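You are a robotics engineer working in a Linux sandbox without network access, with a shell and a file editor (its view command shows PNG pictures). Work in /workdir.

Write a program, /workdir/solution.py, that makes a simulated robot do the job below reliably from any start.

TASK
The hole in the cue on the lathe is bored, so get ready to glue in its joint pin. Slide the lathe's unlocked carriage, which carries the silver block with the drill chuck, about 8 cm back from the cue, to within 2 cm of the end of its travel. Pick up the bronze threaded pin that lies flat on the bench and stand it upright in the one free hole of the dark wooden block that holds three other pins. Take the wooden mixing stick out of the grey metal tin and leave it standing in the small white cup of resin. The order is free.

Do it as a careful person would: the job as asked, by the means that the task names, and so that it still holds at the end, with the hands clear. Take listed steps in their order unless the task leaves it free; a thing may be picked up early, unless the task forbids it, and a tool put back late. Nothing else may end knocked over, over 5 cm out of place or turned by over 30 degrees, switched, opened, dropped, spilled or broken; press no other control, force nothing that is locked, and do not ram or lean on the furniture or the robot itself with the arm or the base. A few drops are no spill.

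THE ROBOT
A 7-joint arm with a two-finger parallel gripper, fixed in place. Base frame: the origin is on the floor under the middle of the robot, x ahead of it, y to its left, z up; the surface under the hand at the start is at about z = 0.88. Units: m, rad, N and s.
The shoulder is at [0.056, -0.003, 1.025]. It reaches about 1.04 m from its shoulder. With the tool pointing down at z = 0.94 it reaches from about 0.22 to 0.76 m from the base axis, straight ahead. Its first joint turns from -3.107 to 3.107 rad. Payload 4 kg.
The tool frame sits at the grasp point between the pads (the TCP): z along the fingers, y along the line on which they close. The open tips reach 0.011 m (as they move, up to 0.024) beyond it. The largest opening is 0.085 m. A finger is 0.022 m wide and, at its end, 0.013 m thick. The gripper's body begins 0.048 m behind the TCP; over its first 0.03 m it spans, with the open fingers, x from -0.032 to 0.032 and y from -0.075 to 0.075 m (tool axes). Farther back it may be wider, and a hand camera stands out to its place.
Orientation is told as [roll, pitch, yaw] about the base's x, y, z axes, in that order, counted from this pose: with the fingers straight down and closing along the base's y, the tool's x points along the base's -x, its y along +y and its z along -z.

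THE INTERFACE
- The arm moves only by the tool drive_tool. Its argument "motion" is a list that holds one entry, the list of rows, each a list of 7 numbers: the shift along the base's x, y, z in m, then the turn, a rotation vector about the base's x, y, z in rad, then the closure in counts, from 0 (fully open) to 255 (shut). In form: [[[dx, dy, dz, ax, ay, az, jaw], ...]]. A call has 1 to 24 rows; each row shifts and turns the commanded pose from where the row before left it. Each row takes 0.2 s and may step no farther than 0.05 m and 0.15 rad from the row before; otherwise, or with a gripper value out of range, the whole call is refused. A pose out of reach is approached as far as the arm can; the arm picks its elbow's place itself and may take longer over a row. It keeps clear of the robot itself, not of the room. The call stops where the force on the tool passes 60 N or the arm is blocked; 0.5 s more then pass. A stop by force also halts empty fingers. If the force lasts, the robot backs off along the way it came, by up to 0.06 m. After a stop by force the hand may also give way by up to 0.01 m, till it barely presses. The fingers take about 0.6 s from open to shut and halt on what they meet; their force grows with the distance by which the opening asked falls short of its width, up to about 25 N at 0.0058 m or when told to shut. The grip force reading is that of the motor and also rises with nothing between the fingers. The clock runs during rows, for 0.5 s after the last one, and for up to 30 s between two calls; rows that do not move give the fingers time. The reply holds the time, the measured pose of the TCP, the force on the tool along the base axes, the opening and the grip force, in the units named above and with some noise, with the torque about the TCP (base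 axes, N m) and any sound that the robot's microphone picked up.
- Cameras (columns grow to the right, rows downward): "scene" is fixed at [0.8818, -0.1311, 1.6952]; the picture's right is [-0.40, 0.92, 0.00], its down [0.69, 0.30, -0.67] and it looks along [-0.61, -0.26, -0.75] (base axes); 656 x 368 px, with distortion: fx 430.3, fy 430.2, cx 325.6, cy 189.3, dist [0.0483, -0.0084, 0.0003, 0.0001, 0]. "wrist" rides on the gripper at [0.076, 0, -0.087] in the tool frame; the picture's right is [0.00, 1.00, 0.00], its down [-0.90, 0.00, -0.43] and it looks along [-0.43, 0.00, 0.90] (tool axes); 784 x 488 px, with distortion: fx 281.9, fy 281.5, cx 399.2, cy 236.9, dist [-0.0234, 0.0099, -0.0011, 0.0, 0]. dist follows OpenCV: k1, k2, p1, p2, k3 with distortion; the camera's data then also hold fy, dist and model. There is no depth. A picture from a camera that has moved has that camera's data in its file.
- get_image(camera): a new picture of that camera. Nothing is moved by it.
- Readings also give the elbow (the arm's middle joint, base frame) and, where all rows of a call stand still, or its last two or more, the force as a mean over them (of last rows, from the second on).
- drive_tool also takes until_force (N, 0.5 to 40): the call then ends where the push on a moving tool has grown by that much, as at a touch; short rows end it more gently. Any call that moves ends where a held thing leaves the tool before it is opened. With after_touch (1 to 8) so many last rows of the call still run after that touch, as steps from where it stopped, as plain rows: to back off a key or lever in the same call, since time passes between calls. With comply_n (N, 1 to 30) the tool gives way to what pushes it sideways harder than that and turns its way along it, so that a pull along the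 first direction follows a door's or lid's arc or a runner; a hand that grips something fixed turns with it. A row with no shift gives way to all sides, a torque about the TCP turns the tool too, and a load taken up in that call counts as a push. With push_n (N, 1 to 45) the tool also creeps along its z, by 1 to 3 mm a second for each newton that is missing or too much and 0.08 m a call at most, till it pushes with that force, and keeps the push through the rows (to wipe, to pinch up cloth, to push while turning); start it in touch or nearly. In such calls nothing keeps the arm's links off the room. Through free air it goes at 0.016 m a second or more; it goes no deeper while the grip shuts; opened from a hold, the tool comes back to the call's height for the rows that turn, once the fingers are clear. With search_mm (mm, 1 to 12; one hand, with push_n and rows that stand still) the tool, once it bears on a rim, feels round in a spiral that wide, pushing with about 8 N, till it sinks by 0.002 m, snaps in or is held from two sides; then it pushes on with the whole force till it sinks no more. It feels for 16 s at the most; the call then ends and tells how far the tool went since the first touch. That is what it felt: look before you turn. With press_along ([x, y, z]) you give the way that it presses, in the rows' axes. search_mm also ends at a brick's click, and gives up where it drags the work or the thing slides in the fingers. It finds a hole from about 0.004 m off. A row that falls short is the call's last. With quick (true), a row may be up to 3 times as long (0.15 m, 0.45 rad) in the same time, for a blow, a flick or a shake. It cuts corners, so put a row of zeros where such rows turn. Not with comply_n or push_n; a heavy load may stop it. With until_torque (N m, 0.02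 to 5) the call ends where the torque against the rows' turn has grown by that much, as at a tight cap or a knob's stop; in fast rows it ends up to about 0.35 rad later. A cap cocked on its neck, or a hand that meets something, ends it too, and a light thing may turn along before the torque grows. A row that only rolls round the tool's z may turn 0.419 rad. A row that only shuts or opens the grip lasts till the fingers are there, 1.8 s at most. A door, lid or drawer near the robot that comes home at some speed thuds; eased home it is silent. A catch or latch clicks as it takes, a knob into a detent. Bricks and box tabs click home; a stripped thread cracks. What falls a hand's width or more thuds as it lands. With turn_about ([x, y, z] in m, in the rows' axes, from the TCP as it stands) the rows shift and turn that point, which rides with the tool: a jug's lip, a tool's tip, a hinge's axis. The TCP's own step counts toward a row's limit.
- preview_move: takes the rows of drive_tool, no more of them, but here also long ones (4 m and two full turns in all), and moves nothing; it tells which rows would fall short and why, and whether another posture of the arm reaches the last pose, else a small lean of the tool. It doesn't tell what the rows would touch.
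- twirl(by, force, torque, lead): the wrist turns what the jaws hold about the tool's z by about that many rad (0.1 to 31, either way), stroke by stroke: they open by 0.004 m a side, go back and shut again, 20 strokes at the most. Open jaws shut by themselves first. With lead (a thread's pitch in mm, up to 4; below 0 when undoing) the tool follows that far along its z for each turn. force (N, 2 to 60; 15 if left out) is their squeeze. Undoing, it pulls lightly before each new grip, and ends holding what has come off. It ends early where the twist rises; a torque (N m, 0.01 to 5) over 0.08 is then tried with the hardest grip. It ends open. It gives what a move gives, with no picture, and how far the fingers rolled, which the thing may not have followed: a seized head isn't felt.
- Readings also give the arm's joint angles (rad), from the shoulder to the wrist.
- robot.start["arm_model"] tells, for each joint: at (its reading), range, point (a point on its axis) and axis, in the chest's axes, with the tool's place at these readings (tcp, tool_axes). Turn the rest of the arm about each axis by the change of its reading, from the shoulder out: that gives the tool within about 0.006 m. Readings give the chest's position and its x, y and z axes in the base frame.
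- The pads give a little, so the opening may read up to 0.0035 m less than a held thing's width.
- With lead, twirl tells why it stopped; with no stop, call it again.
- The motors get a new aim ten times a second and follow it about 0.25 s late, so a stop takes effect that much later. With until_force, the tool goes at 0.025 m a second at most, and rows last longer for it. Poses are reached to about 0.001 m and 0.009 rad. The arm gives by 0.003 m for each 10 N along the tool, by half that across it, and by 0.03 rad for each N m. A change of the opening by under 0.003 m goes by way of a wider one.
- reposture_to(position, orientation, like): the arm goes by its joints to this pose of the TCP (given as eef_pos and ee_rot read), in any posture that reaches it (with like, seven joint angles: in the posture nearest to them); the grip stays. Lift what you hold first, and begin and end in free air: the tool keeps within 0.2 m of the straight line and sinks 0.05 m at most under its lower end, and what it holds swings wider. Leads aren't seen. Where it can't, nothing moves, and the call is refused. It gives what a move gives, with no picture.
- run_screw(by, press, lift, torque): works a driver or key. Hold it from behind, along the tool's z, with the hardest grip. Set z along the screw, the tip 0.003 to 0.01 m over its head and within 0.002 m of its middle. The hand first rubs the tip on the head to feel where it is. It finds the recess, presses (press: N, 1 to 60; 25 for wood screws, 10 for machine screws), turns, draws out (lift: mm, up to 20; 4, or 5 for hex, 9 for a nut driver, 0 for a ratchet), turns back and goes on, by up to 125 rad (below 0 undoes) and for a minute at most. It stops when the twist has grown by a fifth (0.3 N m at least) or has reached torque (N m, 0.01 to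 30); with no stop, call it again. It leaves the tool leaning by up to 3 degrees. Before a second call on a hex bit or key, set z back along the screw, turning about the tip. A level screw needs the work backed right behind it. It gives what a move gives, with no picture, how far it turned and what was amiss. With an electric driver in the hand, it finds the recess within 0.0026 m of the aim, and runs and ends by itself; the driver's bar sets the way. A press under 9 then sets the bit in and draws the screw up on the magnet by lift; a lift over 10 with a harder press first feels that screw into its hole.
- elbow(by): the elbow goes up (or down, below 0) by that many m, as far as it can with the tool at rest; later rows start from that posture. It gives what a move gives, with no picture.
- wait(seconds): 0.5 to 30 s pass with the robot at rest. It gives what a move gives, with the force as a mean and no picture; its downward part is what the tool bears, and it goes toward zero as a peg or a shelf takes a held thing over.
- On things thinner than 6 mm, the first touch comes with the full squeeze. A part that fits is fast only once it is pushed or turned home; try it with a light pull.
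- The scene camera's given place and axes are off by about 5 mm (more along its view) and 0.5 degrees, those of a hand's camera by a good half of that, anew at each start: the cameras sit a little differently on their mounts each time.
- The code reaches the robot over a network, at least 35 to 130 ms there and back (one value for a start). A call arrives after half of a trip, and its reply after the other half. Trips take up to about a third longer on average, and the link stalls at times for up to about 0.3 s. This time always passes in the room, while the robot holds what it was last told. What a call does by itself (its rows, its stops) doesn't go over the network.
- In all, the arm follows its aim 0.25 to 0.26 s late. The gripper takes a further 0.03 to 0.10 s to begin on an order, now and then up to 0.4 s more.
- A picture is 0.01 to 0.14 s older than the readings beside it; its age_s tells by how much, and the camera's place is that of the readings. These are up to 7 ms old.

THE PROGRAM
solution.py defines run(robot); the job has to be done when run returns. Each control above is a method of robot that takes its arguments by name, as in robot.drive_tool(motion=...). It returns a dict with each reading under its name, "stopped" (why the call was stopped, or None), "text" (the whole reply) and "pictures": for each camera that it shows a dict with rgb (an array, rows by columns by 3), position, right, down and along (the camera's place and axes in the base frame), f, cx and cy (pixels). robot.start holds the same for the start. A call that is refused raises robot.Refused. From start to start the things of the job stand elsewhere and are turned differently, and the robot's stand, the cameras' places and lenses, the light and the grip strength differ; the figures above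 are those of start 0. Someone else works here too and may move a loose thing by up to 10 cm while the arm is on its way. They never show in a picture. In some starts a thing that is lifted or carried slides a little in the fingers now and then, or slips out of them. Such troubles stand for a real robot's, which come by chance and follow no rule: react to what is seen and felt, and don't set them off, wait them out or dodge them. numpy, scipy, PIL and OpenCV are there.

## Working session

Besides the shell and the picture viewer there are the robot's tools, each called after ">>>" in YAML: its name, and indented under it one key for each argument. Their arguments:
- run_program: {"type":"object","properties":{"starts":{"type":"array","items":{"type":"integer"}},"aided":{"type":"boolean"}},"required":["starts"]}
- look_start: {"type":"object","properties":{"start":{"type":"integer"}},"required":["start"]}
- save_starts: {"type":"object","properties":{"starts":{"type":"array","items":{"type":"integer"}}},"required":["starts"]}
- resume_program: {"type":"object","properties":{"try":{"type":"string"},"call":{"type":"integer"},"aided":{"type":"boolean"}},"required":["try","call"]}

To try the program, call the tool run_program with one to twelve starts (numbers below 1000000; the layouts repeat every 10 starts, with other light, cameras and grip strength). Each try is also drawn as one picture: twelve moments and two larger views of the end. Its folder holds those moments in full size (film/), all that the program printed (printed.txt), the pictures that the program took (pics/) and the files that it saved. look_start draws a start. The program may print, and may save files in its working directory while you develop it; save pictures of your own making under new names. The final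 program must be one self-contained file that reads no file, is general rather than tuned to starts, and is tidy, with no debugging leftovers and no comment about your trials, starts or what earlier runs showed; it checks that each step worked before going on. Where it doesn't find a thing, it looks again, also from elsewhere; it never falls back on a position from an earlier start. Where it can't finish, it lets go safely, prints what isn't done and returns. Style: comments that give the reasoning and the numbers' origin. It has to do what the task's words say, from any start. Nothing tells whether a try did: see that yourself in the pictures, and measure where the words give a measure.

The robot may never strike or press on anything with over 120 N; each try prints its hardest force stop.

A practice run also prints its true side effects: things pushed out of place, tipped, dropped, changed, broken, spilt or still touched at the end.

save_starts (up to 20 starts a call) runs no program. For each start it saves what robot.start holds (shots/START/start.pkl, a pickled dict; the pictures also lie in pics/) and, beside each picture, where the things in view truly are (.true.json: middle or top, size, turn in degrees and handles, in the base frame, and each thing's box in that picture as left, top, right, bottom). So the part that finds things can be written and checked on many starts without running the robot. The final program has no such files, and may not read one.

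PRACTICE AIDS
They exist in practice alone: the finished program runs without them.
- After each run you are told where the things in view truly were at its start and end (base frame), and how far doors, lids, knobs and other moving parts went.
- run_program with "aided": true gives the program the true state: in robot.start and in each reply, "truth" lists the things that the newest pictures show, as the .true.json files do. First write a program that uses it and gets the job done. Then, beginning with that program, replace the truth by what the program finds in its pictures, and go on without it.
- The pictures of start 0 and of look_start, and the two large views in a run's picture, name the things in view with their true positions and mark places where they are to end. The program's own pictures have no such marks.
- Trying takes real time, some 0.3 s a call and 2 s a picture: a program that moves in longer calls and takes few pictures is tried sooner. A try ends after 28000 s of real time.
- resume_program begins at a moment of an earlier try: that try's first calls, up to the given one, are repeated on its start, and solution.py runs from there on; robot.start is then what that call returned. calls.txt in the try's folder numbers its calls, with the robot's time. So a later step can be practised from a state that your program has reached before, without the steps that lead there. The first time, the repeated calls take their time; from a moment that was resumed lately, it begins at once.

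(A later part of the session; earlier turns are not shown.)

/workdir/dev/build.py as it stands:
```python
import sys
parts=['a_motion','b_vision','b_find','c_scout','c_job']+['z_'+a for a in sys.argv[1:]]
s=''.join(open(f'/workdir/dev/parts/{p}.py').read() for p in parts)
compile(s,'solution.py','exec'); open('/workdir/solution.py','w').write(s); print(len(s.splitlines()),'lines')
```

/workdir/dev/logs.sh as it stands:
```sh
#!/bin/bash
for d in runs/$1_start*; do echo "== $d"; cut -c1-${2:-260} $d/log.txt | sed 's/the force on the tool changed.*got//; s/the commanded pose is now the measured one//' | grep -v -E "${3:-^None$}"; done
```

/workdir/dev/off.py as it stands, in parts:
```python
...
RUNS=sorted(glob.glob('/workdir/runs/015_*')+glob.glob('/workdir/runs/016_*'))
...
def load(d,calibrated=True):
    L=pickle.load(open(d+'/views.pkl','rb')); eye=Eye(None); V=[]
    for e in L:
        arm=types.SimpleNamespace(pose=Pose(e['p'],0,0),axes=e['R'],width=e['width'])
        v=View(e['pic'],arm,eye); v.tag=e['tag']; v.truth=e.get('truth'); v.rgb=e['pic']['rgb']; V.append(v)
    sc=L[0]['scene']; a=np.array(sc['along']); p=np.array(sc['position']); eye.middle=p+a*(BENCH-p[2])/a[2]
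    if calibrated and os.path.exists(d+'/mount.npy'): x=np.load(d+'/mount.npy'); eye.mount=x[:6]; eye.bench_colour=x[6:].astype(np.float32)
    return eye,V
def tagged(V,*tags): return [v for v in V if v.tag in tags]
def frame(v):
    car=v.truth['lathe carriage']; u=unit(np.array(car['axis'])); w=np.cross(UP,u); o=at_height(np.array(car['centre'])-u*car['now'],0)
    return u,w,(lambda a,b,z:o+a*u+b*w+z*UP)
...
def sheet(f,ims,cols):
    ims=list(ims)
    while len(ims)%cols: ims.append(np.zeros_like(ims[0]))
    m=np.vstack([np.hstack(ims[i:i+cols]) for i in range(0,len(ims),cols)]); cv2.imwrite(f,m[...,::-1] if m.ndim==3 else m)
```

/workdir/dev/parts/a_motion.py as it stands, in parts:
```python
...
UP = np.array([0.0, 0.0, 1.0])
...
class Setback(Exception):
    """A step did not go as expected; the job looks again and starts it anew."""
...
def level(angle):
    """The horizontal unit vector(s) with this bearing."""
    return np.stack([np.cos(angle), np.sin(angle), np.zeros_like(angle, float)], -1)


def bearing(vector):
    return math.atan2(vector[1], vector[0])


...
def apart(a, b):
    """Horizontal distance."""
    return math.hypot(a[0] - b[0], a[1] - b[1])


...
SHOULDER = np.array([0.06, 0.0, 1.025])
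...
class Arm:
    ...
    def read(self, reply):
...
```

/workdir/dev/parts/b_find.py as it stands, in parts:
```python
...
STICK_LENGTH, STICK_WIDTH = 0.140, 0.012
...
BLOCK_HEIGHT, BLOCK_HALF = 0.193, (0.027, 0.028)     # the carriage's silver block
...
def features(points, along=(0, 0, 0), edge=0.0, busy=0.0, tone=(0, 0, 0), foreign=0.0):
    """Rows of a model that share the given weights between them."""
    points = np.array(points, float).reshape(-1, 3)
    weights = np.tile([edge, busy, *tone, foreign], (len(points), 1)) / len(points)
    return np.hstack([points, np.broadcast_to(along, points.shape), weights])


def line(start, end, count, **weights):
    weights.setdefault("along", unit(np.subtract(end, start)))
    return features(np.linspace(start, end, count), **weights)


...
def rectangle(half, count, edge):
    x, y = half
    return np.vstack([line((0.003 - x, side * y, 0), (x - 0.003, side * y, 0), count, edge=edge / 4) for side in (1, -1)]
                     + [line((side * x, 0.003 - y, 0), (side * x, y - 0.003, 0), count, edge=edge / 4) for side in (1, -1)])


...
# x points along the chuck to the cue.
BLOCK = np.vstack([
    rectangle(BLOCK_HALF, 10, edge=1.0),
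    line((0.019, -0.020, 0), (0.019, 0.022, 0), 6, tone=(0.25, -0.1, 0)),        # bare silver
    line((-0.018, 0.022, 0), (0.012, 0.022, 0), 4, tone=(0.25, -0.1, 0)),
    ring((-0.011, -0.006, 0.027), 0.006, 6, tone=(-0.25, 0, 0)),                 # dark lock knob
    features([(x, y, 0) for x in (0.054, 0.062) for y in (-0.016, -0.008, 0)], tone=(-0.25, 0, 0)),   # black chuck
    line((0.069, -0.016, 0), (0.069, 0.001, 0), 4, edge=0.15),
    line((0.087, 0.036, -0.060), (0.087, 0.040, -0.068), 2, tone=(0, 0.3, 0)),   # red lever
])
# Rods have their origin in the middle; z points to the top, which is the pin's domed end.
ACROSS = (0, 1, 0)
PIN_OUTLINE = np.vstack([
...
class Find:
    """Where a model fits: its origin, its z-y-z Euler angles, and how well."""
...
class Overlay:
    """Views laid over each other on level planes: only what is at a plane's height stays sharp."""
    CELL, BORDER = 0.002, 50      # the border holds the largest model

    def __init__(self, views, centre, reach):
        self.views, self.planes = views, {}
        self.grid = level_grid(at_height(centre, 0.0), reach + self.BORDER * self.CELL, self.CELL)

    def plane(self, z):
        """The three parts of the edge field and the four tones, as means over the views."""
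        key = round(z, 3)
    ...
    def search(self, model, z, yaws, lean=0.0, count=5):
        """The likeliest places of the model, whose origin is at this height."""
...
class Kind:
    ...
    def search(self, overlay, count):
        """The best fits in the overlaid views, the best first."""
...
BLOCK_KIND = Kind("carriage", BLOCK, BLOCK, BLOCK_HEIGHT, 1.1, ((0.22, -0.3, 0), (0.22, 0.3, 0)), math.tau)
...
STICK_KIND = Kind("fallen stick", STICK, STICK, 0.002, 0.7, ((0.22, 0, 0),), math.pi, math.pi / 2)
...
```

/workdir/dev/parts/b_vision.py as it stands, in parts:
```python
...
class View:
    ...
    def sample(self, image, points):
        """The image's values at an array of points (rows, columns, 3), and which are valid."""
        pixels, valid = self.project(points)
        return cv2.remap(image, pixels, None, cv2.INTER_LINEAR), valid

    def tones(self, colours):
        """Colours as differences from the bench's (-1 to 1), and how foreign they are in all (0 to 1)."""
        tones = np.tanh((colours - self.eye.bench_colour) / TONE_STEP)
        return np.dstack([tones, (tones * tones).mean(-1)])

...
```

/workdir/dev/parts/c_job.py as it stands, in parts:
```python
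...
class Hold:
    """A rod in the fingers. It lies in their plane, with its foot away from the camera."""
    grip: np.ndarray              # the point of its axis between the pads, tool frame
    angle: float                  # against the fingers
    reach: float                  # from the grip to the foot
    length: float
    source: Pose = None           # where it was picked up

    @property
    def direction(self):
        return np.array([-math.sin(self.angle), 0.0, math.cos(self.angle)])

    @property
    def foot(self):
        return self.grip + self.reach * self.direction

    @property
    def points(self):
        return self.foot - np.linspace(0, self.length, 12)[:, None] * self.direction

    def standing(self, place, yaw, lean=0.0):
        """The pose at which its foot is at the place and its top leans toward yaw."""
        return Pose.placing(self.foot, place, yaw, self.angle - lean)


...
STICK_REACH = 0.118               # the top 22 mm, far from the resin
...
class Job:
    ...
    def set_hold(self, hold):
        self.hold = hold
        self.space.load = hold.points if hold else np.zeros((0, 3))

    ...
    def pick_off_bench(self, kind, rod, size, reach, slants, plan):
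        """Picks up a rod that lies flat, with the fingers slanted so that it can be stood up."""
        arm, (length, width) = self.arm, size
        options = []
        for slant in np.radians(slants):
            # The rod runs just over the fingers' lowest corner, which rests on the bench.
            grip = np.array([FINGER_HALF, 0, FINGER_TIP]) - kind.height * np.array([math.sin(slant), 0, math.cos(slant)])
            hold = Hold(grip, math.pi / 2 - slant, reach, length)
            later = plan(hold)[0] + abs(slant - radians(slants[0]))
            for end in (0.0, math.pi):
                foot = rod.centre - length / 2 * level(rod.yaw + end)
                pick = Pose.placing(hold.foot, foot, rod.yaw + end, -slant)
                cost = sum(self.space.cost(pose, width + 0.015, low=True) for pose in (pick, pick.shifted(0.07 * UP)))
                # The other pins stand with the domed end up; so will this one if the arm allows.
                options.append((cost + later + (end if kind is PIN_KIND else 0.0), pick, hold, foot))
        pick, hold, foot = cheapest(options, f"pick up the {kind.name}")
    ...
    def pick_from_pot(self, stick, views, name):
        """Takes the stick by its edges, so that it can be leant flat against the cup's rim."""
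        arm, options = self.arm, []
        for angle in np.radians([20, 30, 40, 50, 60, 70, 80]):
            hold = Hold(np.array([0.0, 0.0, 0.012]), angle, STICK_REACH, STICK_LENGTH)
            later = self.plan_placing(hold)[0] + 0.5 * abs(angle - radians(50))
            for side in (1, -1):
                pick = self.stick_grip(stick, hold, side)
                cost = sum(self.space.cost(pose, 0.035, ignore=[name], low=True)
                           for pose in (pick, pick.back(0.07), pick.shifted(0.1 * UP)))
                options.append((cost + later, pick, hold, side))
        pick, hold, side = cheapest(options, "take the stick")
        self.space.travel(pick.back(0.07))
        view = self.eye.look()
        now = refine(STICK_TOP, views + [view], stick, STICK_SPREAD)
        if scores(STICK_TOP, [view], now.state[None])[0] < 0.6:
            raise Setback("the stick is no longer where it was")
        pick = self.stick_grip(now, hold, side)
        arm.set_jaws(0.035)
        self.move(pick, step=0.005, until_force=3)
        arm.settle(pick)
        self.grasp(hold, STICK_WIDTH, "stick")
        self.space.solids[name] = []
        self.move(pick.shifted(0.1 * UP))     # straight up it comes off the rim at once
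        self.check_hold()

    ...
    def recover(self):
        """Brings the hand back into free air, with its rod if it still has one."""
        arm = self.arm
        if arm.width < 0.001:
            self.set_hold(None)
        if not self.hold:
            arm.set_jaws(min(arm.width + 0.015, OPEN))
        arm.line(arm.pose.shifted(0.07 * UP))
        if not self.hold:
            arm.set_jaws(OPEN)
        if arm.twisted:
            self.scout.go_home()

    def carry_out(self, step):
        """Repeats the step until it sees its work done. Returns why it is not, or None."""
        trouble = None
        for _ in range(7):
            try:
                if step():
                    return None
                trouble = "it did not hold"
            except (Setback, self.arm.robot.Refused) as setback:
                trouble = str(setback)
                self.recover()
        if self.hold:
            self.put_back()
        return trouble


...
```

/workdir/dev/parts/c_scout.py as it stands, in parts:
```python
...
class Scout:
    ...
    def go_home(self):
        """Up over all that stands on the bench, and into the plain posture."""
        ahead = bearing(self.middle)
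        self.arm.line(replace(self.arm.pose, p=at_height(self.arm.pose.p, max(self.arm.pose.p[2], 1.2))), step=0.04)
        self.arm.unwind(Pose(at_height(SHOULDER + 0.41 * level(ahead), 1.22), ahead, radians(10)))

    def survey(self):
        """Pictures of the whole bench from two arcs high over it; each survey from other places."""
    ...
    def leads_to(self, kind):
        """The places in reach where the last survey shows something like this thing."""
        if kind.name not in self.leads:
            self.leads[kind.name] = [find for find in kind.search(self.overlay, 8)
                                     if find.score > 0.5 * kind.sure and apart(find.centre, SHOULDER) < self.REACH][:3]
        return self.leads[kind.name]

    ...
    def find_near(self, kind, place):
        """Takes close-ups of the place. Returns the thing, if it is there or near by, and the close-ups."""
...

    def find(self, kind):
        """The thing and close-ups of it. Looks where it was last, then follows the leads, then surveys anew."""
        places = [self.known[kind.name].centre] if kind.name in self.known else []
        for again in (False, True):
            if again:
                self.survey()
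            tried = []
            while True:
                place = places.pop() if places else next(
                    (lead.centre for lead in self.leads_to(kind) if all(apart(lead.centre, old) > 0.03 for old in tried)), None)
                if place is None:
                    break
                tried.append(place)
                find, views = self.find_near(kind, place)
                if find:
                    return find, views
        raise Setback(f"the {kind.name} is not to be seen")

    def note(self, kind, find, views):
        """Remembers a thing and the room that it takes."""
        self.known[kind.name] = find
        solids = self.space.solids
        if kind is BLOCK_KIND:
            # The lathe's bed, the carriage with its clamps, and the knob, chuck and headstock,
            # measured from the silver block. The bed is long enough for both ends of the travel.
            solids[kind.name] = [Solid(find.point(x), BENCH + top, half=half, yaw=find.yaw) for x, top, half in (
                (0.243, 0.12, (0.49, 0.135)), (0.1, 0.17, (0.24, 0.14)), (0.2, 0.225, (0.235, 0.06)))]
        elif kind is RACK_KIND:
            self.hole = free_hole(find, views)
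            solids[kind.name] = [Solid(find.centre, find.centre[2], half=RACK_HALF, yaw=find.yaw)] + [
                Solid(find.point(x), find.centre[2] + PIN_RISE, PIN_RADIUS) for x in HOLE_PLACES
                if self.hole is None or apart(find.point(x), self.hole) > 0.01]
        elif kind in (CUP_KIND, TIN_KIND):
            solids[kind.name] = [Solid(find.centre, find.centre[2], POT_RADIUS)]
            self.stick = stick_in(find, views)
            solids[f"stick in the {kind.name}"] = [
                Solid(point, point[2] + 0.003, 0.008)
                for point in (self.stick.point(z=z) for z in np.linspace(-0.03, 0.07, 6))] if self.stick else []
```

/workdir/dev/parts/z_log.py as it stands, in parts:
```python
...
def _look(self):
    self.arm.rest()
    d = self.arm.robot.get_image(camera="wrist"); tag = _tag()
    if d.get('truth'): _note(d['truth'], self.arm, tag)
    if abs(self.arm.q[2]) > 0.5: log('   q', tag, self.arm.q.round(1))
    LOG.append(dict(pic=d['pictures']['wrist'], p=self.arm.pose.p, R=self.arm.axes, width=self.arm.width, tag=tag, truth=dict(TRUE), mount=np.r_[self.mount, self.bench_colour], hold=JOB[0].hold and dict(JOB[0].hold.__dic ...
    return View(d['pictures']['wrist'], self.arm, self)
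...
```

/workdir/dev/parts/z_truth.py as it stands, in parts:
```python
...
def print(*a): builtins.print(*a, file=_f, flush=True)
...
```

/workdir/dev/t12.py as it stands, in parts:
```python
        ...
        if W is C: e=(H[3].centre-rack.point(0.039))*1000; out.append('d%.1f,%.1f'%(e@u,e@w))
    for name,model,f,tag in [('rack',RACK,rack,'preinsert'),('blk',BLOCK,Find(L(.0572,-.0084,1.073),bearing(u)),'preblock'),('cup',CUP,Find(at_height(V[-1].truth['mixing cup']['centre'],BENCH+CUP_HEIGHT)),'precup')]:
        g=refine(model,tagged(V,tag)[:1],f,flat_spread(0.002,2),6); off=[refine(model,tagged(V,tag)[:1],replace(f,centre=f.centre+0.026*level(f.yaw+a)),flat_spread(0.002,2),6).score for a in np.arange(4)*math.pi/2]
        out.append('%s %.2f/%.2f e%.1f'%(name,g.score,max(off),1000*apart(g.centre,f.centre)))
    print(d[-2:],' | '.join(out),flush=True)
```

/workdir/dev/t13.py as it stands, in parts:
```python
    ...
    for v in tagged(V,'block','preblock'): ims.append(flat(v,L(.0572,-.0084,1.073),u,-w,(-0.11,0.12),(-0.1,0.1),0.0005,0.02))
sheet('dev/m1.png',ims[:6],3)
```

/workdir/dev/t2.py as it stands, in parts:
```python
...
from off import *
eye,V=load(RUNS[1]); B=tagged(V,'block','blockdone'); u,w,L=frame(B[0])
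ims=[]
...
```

>>> run_program:
  starts: [30]

```text
start 30: the program ran to its end; ended at 1090 s after 624 calls; force stops 0; side effects: none; picture: runs/018_start30/film.png
truly, at the start (base frame, m): lathe carriage middle [0.668, -0.419, 0.966], slid to 0.08 (shut 0.0, open 0.11); bronze joint pin middle [-0.01, -0.388, 0.885], turned 0.0 degrees; free hole of the pin block top [0.189, -0.41, 0.887], turned -90.0 degrees; wooden mixing stick middle [0.28, -0.632, 0.953], turned 0.0 degrees; mixing cup middle [0.211, -0.504, 0.905], turned -130.0 degrees; cross feed wheel middle [0.646, -0.29, 0.96], turned to -0.0 degrees (shut 0.0, open 1440.0); readout on-off button middle [0.575, -0.392, 1.017], slid to -0.0 (shut 0.0, open 0.002); readout unit button middle [0.575, -0.401, 1.017], slid to -0.0 (shut 0.0, open 0.002); carriage thumbscrew middle [0.645, -0.376, 1.024], turned to 90.0 degrees (shut 0.0, open 120.0); readout zero button middle [0.575, -0.41, 1.017], slid to -0.0 (shut 0.0, open 0.002); clamp jaw middle [0.554, -0.422, 1.02], turned to -0.3 degrees (shut -25.0, open 20.0); spring clamp middle [0.554, -0.422, 0.995], turned -163.0 degrees; carriage feed wheel middle [0.734, -0.29, 0.96], turned to 576.0 degrees (shut 0.0, open 792.0); three-wing lock knob middle [0.634, -0.434, 1.091], turned to 0.0 degrees (shut 0.0, open 120.0); cross slide middle [0.638, -0.426, 1.032], slid to -0.0 (shut 0.0, open 0.008)
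truly, at the end (base frame, m): lathe carriage middle [0.589, -0.419, 0.966], slid to 0.0007 (shut 0.0, open 0.11); bronze joint pin middle [0.189, -0.411, 0.926], turned -49.0 degrees; free hole of the pin block top [0.189, -0.41, 0.887], turned -90.0 degrees; wooden mixing stick middle [0.219, -0.534, 0.941], turned 15.0 degrees; mixing cup middle [0.211, -0.504, 0.905], turned -130.0 degrees; steel joint pin middle [0.137, -0.41, 0.926], turned -90.0 degrees; steel joint pin middle [0.111, -0.41, 0.926], turned -90.0 degrees; brass joint pin middle [0.163, -0.41, 0.926], turned -90.0 degrees; drilled pin block middle [0.15, -0.41, 0.894], turned -90.0 degrees; cork sanding block middle [0.12, -0.59, 0.893], turned -15.0 degrees; felt buffing pad middle [-0.01, -0.58, 0.902], turned -90.0 degrees; tin of mixing sticks middle [0.28, -0.61, 0.915], turned -90.0 degrees; clamp jaw middle [0.475, -0.422, 1.02], turned to -0.3 degrees (shut -25.0, open 20.0); wax tin lid middle [-0.11, -0.69, 0.905], turned -90.0 degrees; clamp jaw middle [0.479, -0.506, 1.012], turned to -0.9 degrees (shut -23.0, open 20.0); tin of cue wax middle [-0.11, -0.69, 0.892], turned -90.0 degrees
truly, parts that move: lathe carriage slides from 0 (shut) to 110 (open) mm: 80 at the start, 0 to 80 on the way, 0.7 at the end; cross feed wheel turns from 0 (shut) to 1440 (open) degrees: -0 at the start, -0 to -0 on the way, -0 at the end; readout on-off button slides from 0 (shut) to 2 (open) mm: -0 at the start, -0 to -0 on the way, -0 at the end; readout unit button slides from 0 (shut) to 2 (open) mm: -0 at the start, -0 to -0 on the way, -0 at the end; carriage thumbscrew turns from 0 (shut) to 120 (open) degrees: 90 at the start, 90 to 90 on the way, 90 at the end; readout zero button slides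 from 0 (shut) to 2 (open) mm: -0 at the start, -0 to -0 on the way, -0 at the end; clamp jaw turns from -25 (shut) to 20 (open) degrees: -0.3 at the start, -0.3 to -0.3 on the way, -0.3 at the end; carriage feed wheel turns from 0 (shut) to 792 (open) degrees: 576 at the start, 5.1 to 576 on the way, 5.1 at the end
Done: the pin in its hole.
setback: the carriage is not to be seen
setback: the carriage is not to be seen
setback: the carriage is not to be seen
setback: the carriage is not to be seen
setback: the carriage is not to be seen
setback: the carriage is not to be seen
Not done: the carriage slid back (the carriage is not to be seen).
Done: the stick in the resin.
```

```bash
cd /workdir; dev/logs.sh 018
```

```text
== runs/018_start30
   q survey [-1.6  0.1  0.5  1.2 -0.1  1.7  0.1]
   q survey [-1.3  0.   0.6  1.4 -0.   1.   0. ]
  #9 carriage S 1.39 0.82 0.80 [ 0.644 -0.427] 0
  #9 pin block S 0.73 0.50 0.49 [ 0.15 -0.41] 0
  #9 resin cup S 0.99 0.63 0.61 [ 0.212 -0.505] 0
  #9 tin S 0.99 0.53 0.43 [ 0.281 -0.612] 0
     stick 1.23 [ 0.28  -0.632  0.952] [-91.  12.   7.]
  #11 pin block c 0.89 0.68 0.47 [ 0.149 -0.41 ] 0
  #11 bronze pin S 0.85 0.25 0.11 [-0.01  -0.388] -89
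   q pin [-0.9  0.   0.9  2.2 -0.   0.7  0. ]
  #12 bronze pin c 1.40 0.38 0.30 [-0.01  -0.388] -90
  #13 pick_off_bench check 1.08 [-1.1  0.2  0. ] 1.08
     stop  stopped in row 9: the  short [-0.4  0.2 -4. ] w 0.0247 F [ 0.6 -0.2 -0.1]
     grasp bronze pin 0.0092 angle 60 tilt -30
  #14 insert_pin check 1.37 [0.2 0.5 0. ] 1.37
     stop  stopped in row 15: the short [ 0.   1.  -2.6] w 0.0092 F [ 0.  -0.5  0.2]
   q rack [ 0.5 -0.3  2.   1.8  0.1  1.1  1.1]
   q rack [ 1.3 -0.2  2.3  1.8  0.5  1.2 -1.6]
  #16 pin block c 0.99 0.69 0.40 [ 0.15 -0.41] -1
   q carriage [ 2.2 -0.7  2.5  0.6  0.4  1.5 -0. ]
   q carriage [ 2.4 -0.7  2.6  0.6  0.5  1.5 -0.2]
  #18 carriage c 1.56 0.92 0.81 [ 0.644 -0.427] 0
     stop  stopped in row 19: the short [-29.4   0.3   0. ] w 0.0569 F [ 0.8 -0.6  1.4]
   q carriage [ 2.1 -0.6  2.6  0.6  0.3  1.7  0. ]
   q carriage [ 2.3 -0.6  2.6  0.6  0.4  1.7 -0.2]
  #20 carriage c 1.02 1.00 0.87 [ 0.643 -0.422] -6
   q carriage [ 2.2 -0.7  2.6  0.6  0.4  1.5 -0. ]
   q carriage [ 2.4 -0.7  2.6  0.6  0.5  1.5 -0.2]
  #22 carriage c 0.79 0.77 0.70 [ 0.565 -0.427] 0
   q carriage [ 2.1 -0.6  2.5  0.6  0.4  1.7 -0. ]
   q carriage [ 2.3 -0.6  2.6  0.6  0.4  1.7 -0.2]
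  #24 carriage c 0.99 0.98 0.87 [ 0.566 -0.427] -1
   q carriage [ 2.2 -0.7  2.5  0.6  0.4  1.5 -0. ]
   q carriage [ 2.4 -0.7  2.6  0.6  0.5  1.5 -0.2]
  #26 carriage c 0.76 0.72 0.69 [ 0.565 -0.428] 0
   q carriage [ 2.3 -0.6  2.5  0.8  0.4  1.4 -0. ]
   q carriage [ 2.6 -0.6  2.8  0.8  0.3  1.4 -0.2]
  #28 carriage c 0.90 0.75 0.74 [ 0.567 -0.428] -90
   q carriage [ 2.1 -0.6  2.6  0.6  0.3  1.7  0. ]
   q carriage [ 2.3 -0.6  2.5  0.6  0.4  1.7 -0.2]
  #30 carriage c 1.00 0.99 0.87 [ 0.565 -0.427] 0
   q survey [-0.1  0.2 -0.5  1.2  0.1  1.7 -0.1]
   q survey [-1.2  0.   0.6  1.4 -0.1  1.   0.1]
  #39 carriage S 0.96 0.90 0.78 [ 0.564 -0.427] -1
  #41 carriage c 1.00 0.90 0.82 [ 0.564 -0.427] 0
  #43 carriage c 0.71 0.67 0.58 [ 0.405 -0.759] 79
  #45 carriage c 0.78 0.75 0.63 [ 0.381 -0.761] 86
  #47 carriage c 0.83 0.63 0.62 [ 0.404 -0.776] 81
SETBACK the carriage is not to be seen t 344.9 w 0.0853 p [ 0.416 -0.685  1.161]
  #49 carriage c 1.01 0.91 0.85 [ 0.564 -0.427] 0
  #51 carriage c 0.74 0.66 0.56 [ 0.405 -0.76 ] 80
  #53 carriage c 0.80 0.73 0.63 [ 0.381 -0.76 ] 84
  #55 carriage c 0.82 0.64 0.61 [ 0.404 -0.776] 82
   q survey [-1.7  0.1  0.6  1.2 -0.1  1.7  0.1]
   q survey [-1.4  0.   0.7  1.4 -0.1  1.   0.1]
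  #64 carriage S 0.88 0.85 0.78 [ 0.567 -0.43 ] -86
  #66 carriage c 1.01 0.96 0.84 [ 0.566 -0.427] 0
  #68 carriage c 0.85 0.74 0.72 [ 0.566 -0.427] 0
  #70 carriage c 1.03 1.02 0.85 [ 0.643 -0.422] -6
  #72 carriage c 0.83 0.72 0.69 [ 0.566 -0.427] 0
SETBACK the carriage is not to be seen t 475.8 w 0.0853 p [ 0.655 -0.351  1.173]
     stop  out of reach short [ 1.3  0.3 19.4] w 0.0853 F [ 0.4 -0.7  0.4]
  #74 carriage c 0.99 0.95 0.85 [ 0.566 -0.427] 0
  #76 carriage c 0.85 0.81 0.76 [ 0.566 -0.427] 0
  #78 carriage c 1.01 1.00 0.84 [ 0.566 -0.427] 0
   q survey [-1.5  0.1  0.6  1.2 -0.1  1.7  0.1]
   q survey [-1.3  0.   0.6  1.4 -0.   1.   0. ]
  #87 carriage S 0.82 0.77 0.76 [ 0.565 -0.428] 0
  #89 carriage c 1.02 0.97 0.85 [ 0.565 -0.428] -1
  #91 carriage c 0.89 0.76 0.74 [ 0.565 -0.428] -1
  #93 carriage c 1.04 1.03 0.87 [ 0.564 -0.428] -1
  #95 carriage c 0.87 0.78 0.74 [ 0.565 -0.427] -1
  #97 carriage c 1.02 0.99 0.84 [ 0.565 -0.428] -1
SETBACK the carriage is not to be seen t 605.5 w 0.0853 p [ 0.567 -0.347  1.179]
     stop  out of reach short [ 1.2 -0.5 15.5] w 0.0853 F [0.3 0.1 0.3]
  #99 carriage c 1.03 1.01 0.85 [ 0.565 -0.428] 0
  #101 carriage c 0.90 0.74 0.71 [ 0.565 -0.427] -1
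  #103 carriage c 1.04 0.97 0.87 [ 0.565 -0.428] -1
  #105 carriage c 0.87 0.79 0.74 [ 0.565 -0.428] -1
  #107 carriage c 1.03 0.99 0.87 [ 0.565 -0.428] -1
   q survey [-0.1  0.2 -0.5  1.2  0.1  1.7 -0.1]
   q survey [-1.2  0.   0.6  1.4 -0.   1.   0. ]
  #116 carriage S 0.96 0.95 0.81 [ 0.565 -0.427] -1
  #118 carriage c 1.03 0.98 0.87 [ 0.566 -0.427] 0
  #120 carriage c 0.76 0.70 0.60 [ 0.407 -0.761] 82
  #122 carriage c 0.79 0.79 0.61 [ 0.349 -0.761] 92
  #124 carriage c 0.75 0.67 0.58 [ 0.394 -0.777] 83
SETBACK the carriage is not to be seen t 747.8 w 0.0853 p [ 0.379 -0.668  1.163]
     stop  out of reach short [ 0.9 -1.4 27.6] w 0.0853 F [0.4 0.9 0.1]
  #126 carriage c 1.02 1.02 0.83 [ 0.643 -0.422] -6
  #128 carriage c 0.81 0.73 0.70 [ 0.566 -0.427] -1
  #130 carriage c 1.02 0.92 0.87 [ 0.566 -0.427] 0
  #132 carriage c 0.75 0.68 0.58 [ 0.408 -0.76 ] 86
  #134 carriage c 0.76 0.76 0.57 [ 0.349 -0.762] 90
   q survey [-1.7  0.1  0.6  1.2 -0.1  1.7  0.1]
   q survey [-1.4  0.   0.7  1.4 -0.1  1.   0. ]
  #143 carriage S 0.90 0.88 0.79 [ 0.565 -0.428] -90
  #145 carriage c 1.02 0.95 0.89 [ 0.565 -0.427] 0
  #147 carriage c 0.83 0.78 0.77 [ 0.565 -0.427] 0
  #149 carriage c 1.03 0.98 0.87 [ 0.565 -0.427] 0
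SETBACK the carriage is not to be seen t 885.4 w 0.0853 p [ 0.568 -0.347  1.179]
     stop  out of reach short [ 1.5 -1.  15.5] w 0.0853 F [ 0.3 -0.2  0. ]
  #151 carriage c 1.02 1.00 0.89 [ 0.565 -0.427] 0
  #153 carriage c 0.85 0.78 0.75 [ 0.565 -0.427] 0
  #155 carriage c 1.02 0.87 0.87 [ 0.565 -0.427] -1
   q survey [-1.6  0.1  0.5  1.2 -0.1  1.7  0.1]
   q survey [-1.3  0.   0.6  1.4 -0.1  1.   0.1]
  #164 carriage S 0.81 0.78 0.76 [ 0.566 -0.427] 0
  #166 carriage c 1.03 1.00 0.84 [ 0.566 -0.427] -1
  #168 carriage c 0.91 0.74 0.73 [ 0.567 -0.428] -89
  #170 carriage c 1.02 0.98 0.87 [ 0.565 -0.427] -1
  #172 carriage c 0.89 0.77 0.74 [ 0.566 -0.427] -1
  #174 carriage c 1.02 0.87 0.84 [ 0.565 -0.427] 0
SETBACK the carriage is not to be seen t 1017.0 w 0.0853 p [ 0.568 -0.346  1.181]
     stop  out of reach short [ 0.2  0.5 19. ] w 0.0853 F [-0.5  0.5 -0.5]
  #176 resin cup c 0.94 0.32 0.24 [ 0.211 -0.504] 0
  #178 tin c 1.05 0.61 0.61 [ 0.281 -0.611] 0
     stick 1.24 [ 0.28  -0.632  0.956] [-92.  11.   1.]
   q pick_from_pot [-0.7  0.4  0.6  1.5  0.1  0.6 -0.5]
  #179 pick_from_pot check 1.26 [ 0.1  0.6 -1.2] 1.31
     grasp stick 0.0119 angle 50 tilt 38
  #180 place_stick check 1.02 [ 0.4 -0.3  0. ] 1.02
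     stop  stopped in row 16: the short [ -0.2   0.  -11.1] w 0.0119 F [ 0.8 -0.4  0.4]
  #182 resin cup c 0.80 0.36 0.26 [ 0.211 -0.503] 0
     stick 1.32 [ 0.219 -0.533  0.942] [-74.  41.   2.]
end t 1089.5 cpu 363
```

```bash
cd /workdir; python - <<'E'
p='dev/off.py'; s=open(p).read()
s=s.replace("v.rgb=e['pic']['rgb'];","v.rgb=e['pic']['rgb']; v.hold=e.get('hold'); v.t=e.get('t');")
s=s.replace("    return eye,V\n","    elif calibrated and 'mount' in L[-1]: x=L[-1]['mount']; eye.mount=x[:6]; eye.bench_colour=x[6:].astype(np.float32)\n    return eye,V\n")
open(p,'w').write(s)
E
cat > dev/t14.py <<'E'
import sys; sys.path.insert(0,'dev')
from off import *
xs=np.arange(-0.13,0.11,0.002); ys=np.arange(-0.11,0.08,0.002); zs=[0.027,0.0,-0.02,-0.04,-0.055,-0.07]
G=np.stack(np.meshgrid(xs,ys),-1); acc={z:[] for z in zs}
for d in RUNS:
    eye,V=load(d); u,w,L=frame(V[0])
    for v in tagged(V,'block','preblock','blockdone'):
        o=L(.0572-0.0795*(v.tag=='blockdone'),-.0084,1.073)
        for z in zs:
            c,ok=v.sample(v.colour,o+G[...,:1]*u+G[...,1:]*w+z*UP); t=v.tones(c)[...,0]; t[~ok]=np.nan; acc[z].append(t)
ims=[]
for z in zs:
    a=np.array(acc[z]); lo,hi=np.nanpercentile(a,[15,85],axis=0)
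    im=np.dstack([lo.clip(0),np.zeros_like(lo)+0.25,(-hi).clip(0)])*255*1.3; im=cv2.resize(np.nan_to_num(im).clip(0,255).astype(np.uint8),None,fx=4,fy=4,interpolation=0)
    for x in range(-120,110,20):
        cv2.putText(im,str(x),(int((x+130)*2)-10,10),0,0.33,(255,255,0),1)
        for y in range(-100,80,20): cv2.circle(im,((x+130)*2+2,(y+110)*2+2),1,(255,255,255),-1); cv2.putText(im,str(y),(0,(y+110)*2+4),0,0.33,(255,255,0),1)
    cv2.putText(im,'z%g'%z,(400,370),0,0.5,(255,255,255),1); ims.append(im)
sheet('dev/m1.png',ims,3)
E
python dev/t14.py 2>/dev/null
```

```text
(no output)
```

View /workdir/dev/m1.png

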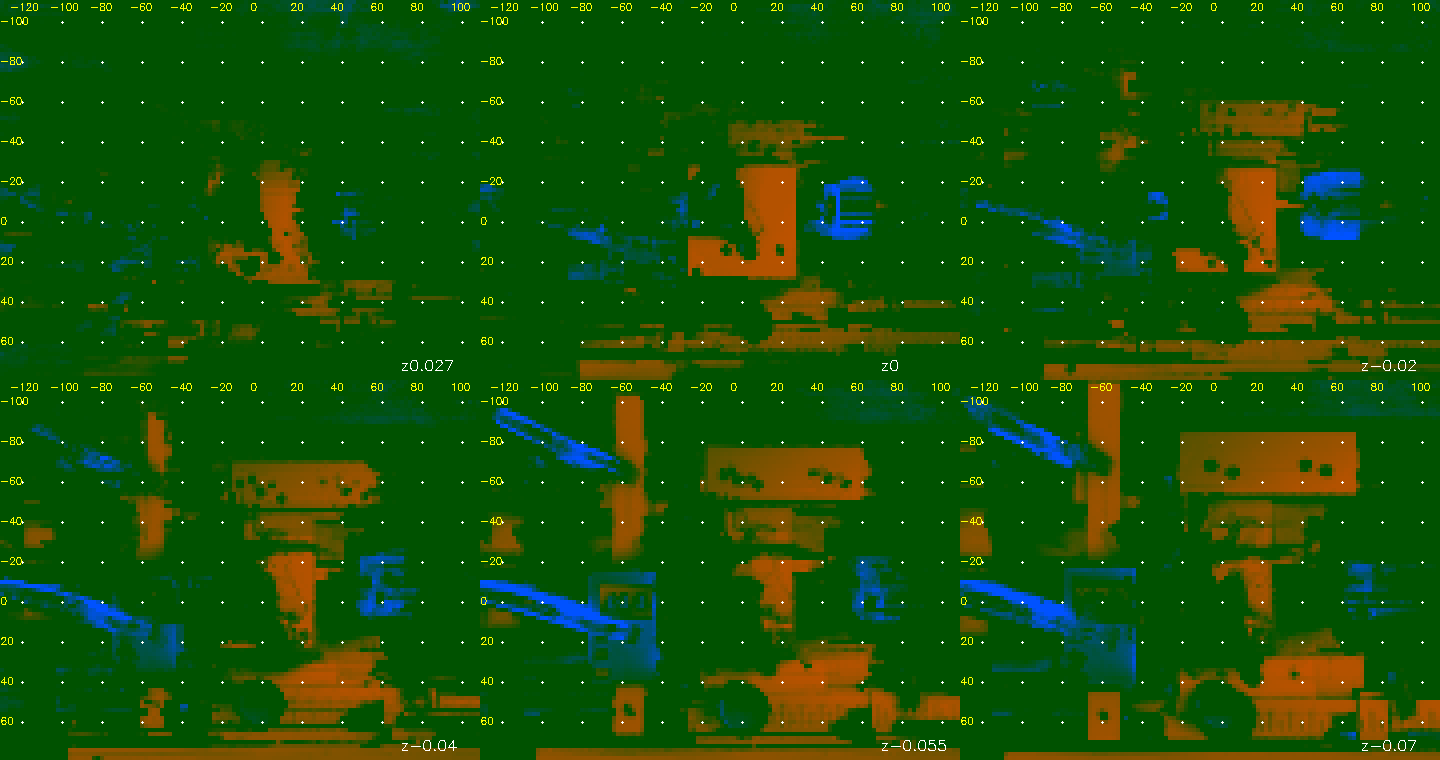

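```bash
cd /workdir; python - <<'E'
p='dev/parts/b_find.py'; s=open(p).read()
a=s.index("BLOCK = np.vstack(["); b=s.index("# Rods have their origin")
s=s[:a]+'''BLOCK = np.vstack([
    rectangle(BLOCK_HALF, 10, edge=0.9),
    line((0.019, -0.020, 0), (0.019, 0.022, 0), 6, tone=(0.25, -0.05, 0)),       # bare silver round the knob
    line((-0.018, 0.022, 0), (0.012, 0.022, 0), 4, tone=(0.15, -0.05, 0)),
    features([(x, y, -0.018) for x in (0.047, 0.056, 0.064) for y in (-0.019, 0.004)], tone=(-0.4, 0, 0)),   # black chuck
    line((-0.049, 0.012, -0.055), (-0.049, 0.030, -0.055), 3, tone=(-0.2, 0, 0)),                            # grey readout
    line((-0.043, -0.012, -0.055), (-0.043, 0.032, -0.055), 5, edge=0.2),
    line((0.015, -0.066, -0.070), (0.060, -0.076, -0.070), 4, tone=(0.2, 0, 0)),                             # bearing plate
    line((-0.021, -0.082, -0.070), (-0.021, -0.058, -0.070), 4, edge=0.15),
    line((0.068, -0.082, -0.070), (0.068, -0.058, -0.070), 4, edge=0.15)])
'''+s[b:]
s=s.replace("CELL, BORDER = 0.002, 50 ","CELL, BORDER = 0.002, 56 ")
open(p,'w').write(s)
E
cat > dev/t15.py <<'E'
import sys; sys.path.insert(0,'dev')
from off import *
kind=BLOCK_KIND
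def rep(F,true):
    k=[f for f in F if apart(f.centre,true)<0.012]; o=[f.score for f in F if apart(f.centre,true)>0.012]+[0]
    return '%.2f/%.2f e%.1f'%(k[0].score,o[0],1000*apart(k[0].centre,true)) if k else 'none/%.2f'%o[0]
for d in RUNS:
    eye,V=load(d); S=tagged(V,'survey'); u,w,L=frame(V[0]); t=time.time(); true=L(.0572,-.0084,0); done=true-0.0795*u
    print(d[-2:],rep(kind.search(Overlay(S,SHOULDER+0.42*level(bearing(eye.middle)),0.66),8),true),'|',rep(kind.search(Overlay(tagged(V,'block')[:2],true,0.13),4),true),'|',rep(kind.search(Overlay(tagged(V,'blockdone')[:1],done,0.13),4),done),flush=True)
eye,V=load('runs/018_start30'); true=np.array([.565,-.4272,0])
for k in (20,22,24,26,41,43,45,47): print(k,rep(kind.search(Overlay(V[k-1:k+1],true if k<42 else np.array([.4,-.76,0]),0.13),4),true),end=' | ')
for k in (39,64,87): print(k,rep(kind.search(Overlay(V[k-8:k+1],SHOULDER+0.42*level(bearing(eye.middle)),0.66),8),true),end=' | ')
E
python dev/t15.py
```

```text
22 1.05/0.95 e2.4 | 1.52/0.82 e0.2 | 1.50/1.07 e0.4
26 1.29/0.89 e2.1 | 1.60/0.74 e0.8 | 1.80/1.21 e0.6
23 1.34/0.92 e1.0 | 1.47/0.81 e0.3 | 1.49/1.06 e0.7
24 1.34/0.93 e1.5 | 1.59/0.85 e1.2 | 1.58/1.09 e0.8
27 1.21/0.91 e2.5 | 1.43/0.80 e1.1 | 1.43/1.11 e1.0
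28 1.34/0.98 e0.9 | 1.57/0.82 e0.1 | 1.63/1.08 e0.3
29 1.09/0.98 e2.1 | 1.47/0.69 e0.5 | 1.64/1.16 e0.0
20 1.49/0.95 e1.2 | 22 1.24/0.80 e1.5 | 24 1.47/0.96 e1.0 | 26 1.26/0.82 e1.8 | 41 1.48/0.96 e0.6 | 43 none/0.93 | 45 none/0.90 | 47 none/0.97 | 39 1.31/0.99 e0.5 | 64 1.21/0.78 e0.7 | 87 1.19/0.83 e1.4 | 
```

```bash
cd /workdir; python - <<'E'
p='dev/parts/c_scout.py'; s=open(p).read()
a=s.index("    def find(self, kind):"); b=s.index("    def note(self")
s=s[:a]+'''    def places(self, kind):
        """Where to look: where it was last, where the survey points, and where a new survey points."""
        if kind.name in self.known:
            yield self.known[kind.name].centre
        yield from (lead.centre for lead in self.leads_to(kind))
        if self.surveys < 5:
            self.survey()
            yield from (lead.centre for lead in self.leads_to(kind))

    def find(self, kind):
        """The thing as it stands now, and close-ups of it."""
        for place in self.places(kind):
            find, views = self.find_near(kind, place)
            if find:
                return find, views
        raise Setback(f"the {kind.name} is not to be seen")

    def lost(self, kind, place):
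        """A thing has left the fingers here, so the survey's leads to it are stale."""
        self.known[kind.name], self.leads[kind.name] = Find(place), []

'''+s[b:]
s=s.replace("find.score > 0.5 * kind.sure","find.score > 0.6 * kind.sure")
open(p,'w').write(s)
p='dev/parts/c_job.py'; s=open(p).read()
s=s.replace('''    length: float
    source: Pose = None           # where it was picked up
''','''    length: float
    kind: Kind
    source: Pose = None           # where it was picked up
''')
s=s.replace("Hold(grip, math.pi / 2 - slant, reach, length)","Hold(grip, math.pi / 2 - slant, reach, length, kind)").replace("angle, STICK_REACH, STICK_LENGTH)","angle, STICK_REACH, STICK_LENGTH, STICK_KIND)")
s=s.replace('''        if arm.width < 0.001:
            self.set_hold(None)
''','''        if self.hold and arm.width < 0.001:
            self.scout.lost(self.hold.kind, arm.pose.p + arm.axes @ self.hold.points.mean(0))
            self.set_hold(None)
''')
s=s.replace('''        if arm.twisted:
            self.scout.go_home()

''','''
''').replace('''            try:
                if step():''','''            try:
                if self.arm.twisted:
                    self.scout.go_home()
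                if step():''')
open(p,'w').write(s)
p='dev/parts/z_log.py'; s=open(p).read()
s=s.replace("source=None)","source=None, kind=None)").replace("if abs(self.arm.q[2]) > 0.5:","if abs(self.arm.q[2]) > 0.5 and abs(self.arm.q[0]) > 2.7:")
open(p,'w').write(s)
E
python dev/build.py log
```

```text
1271 lines
```

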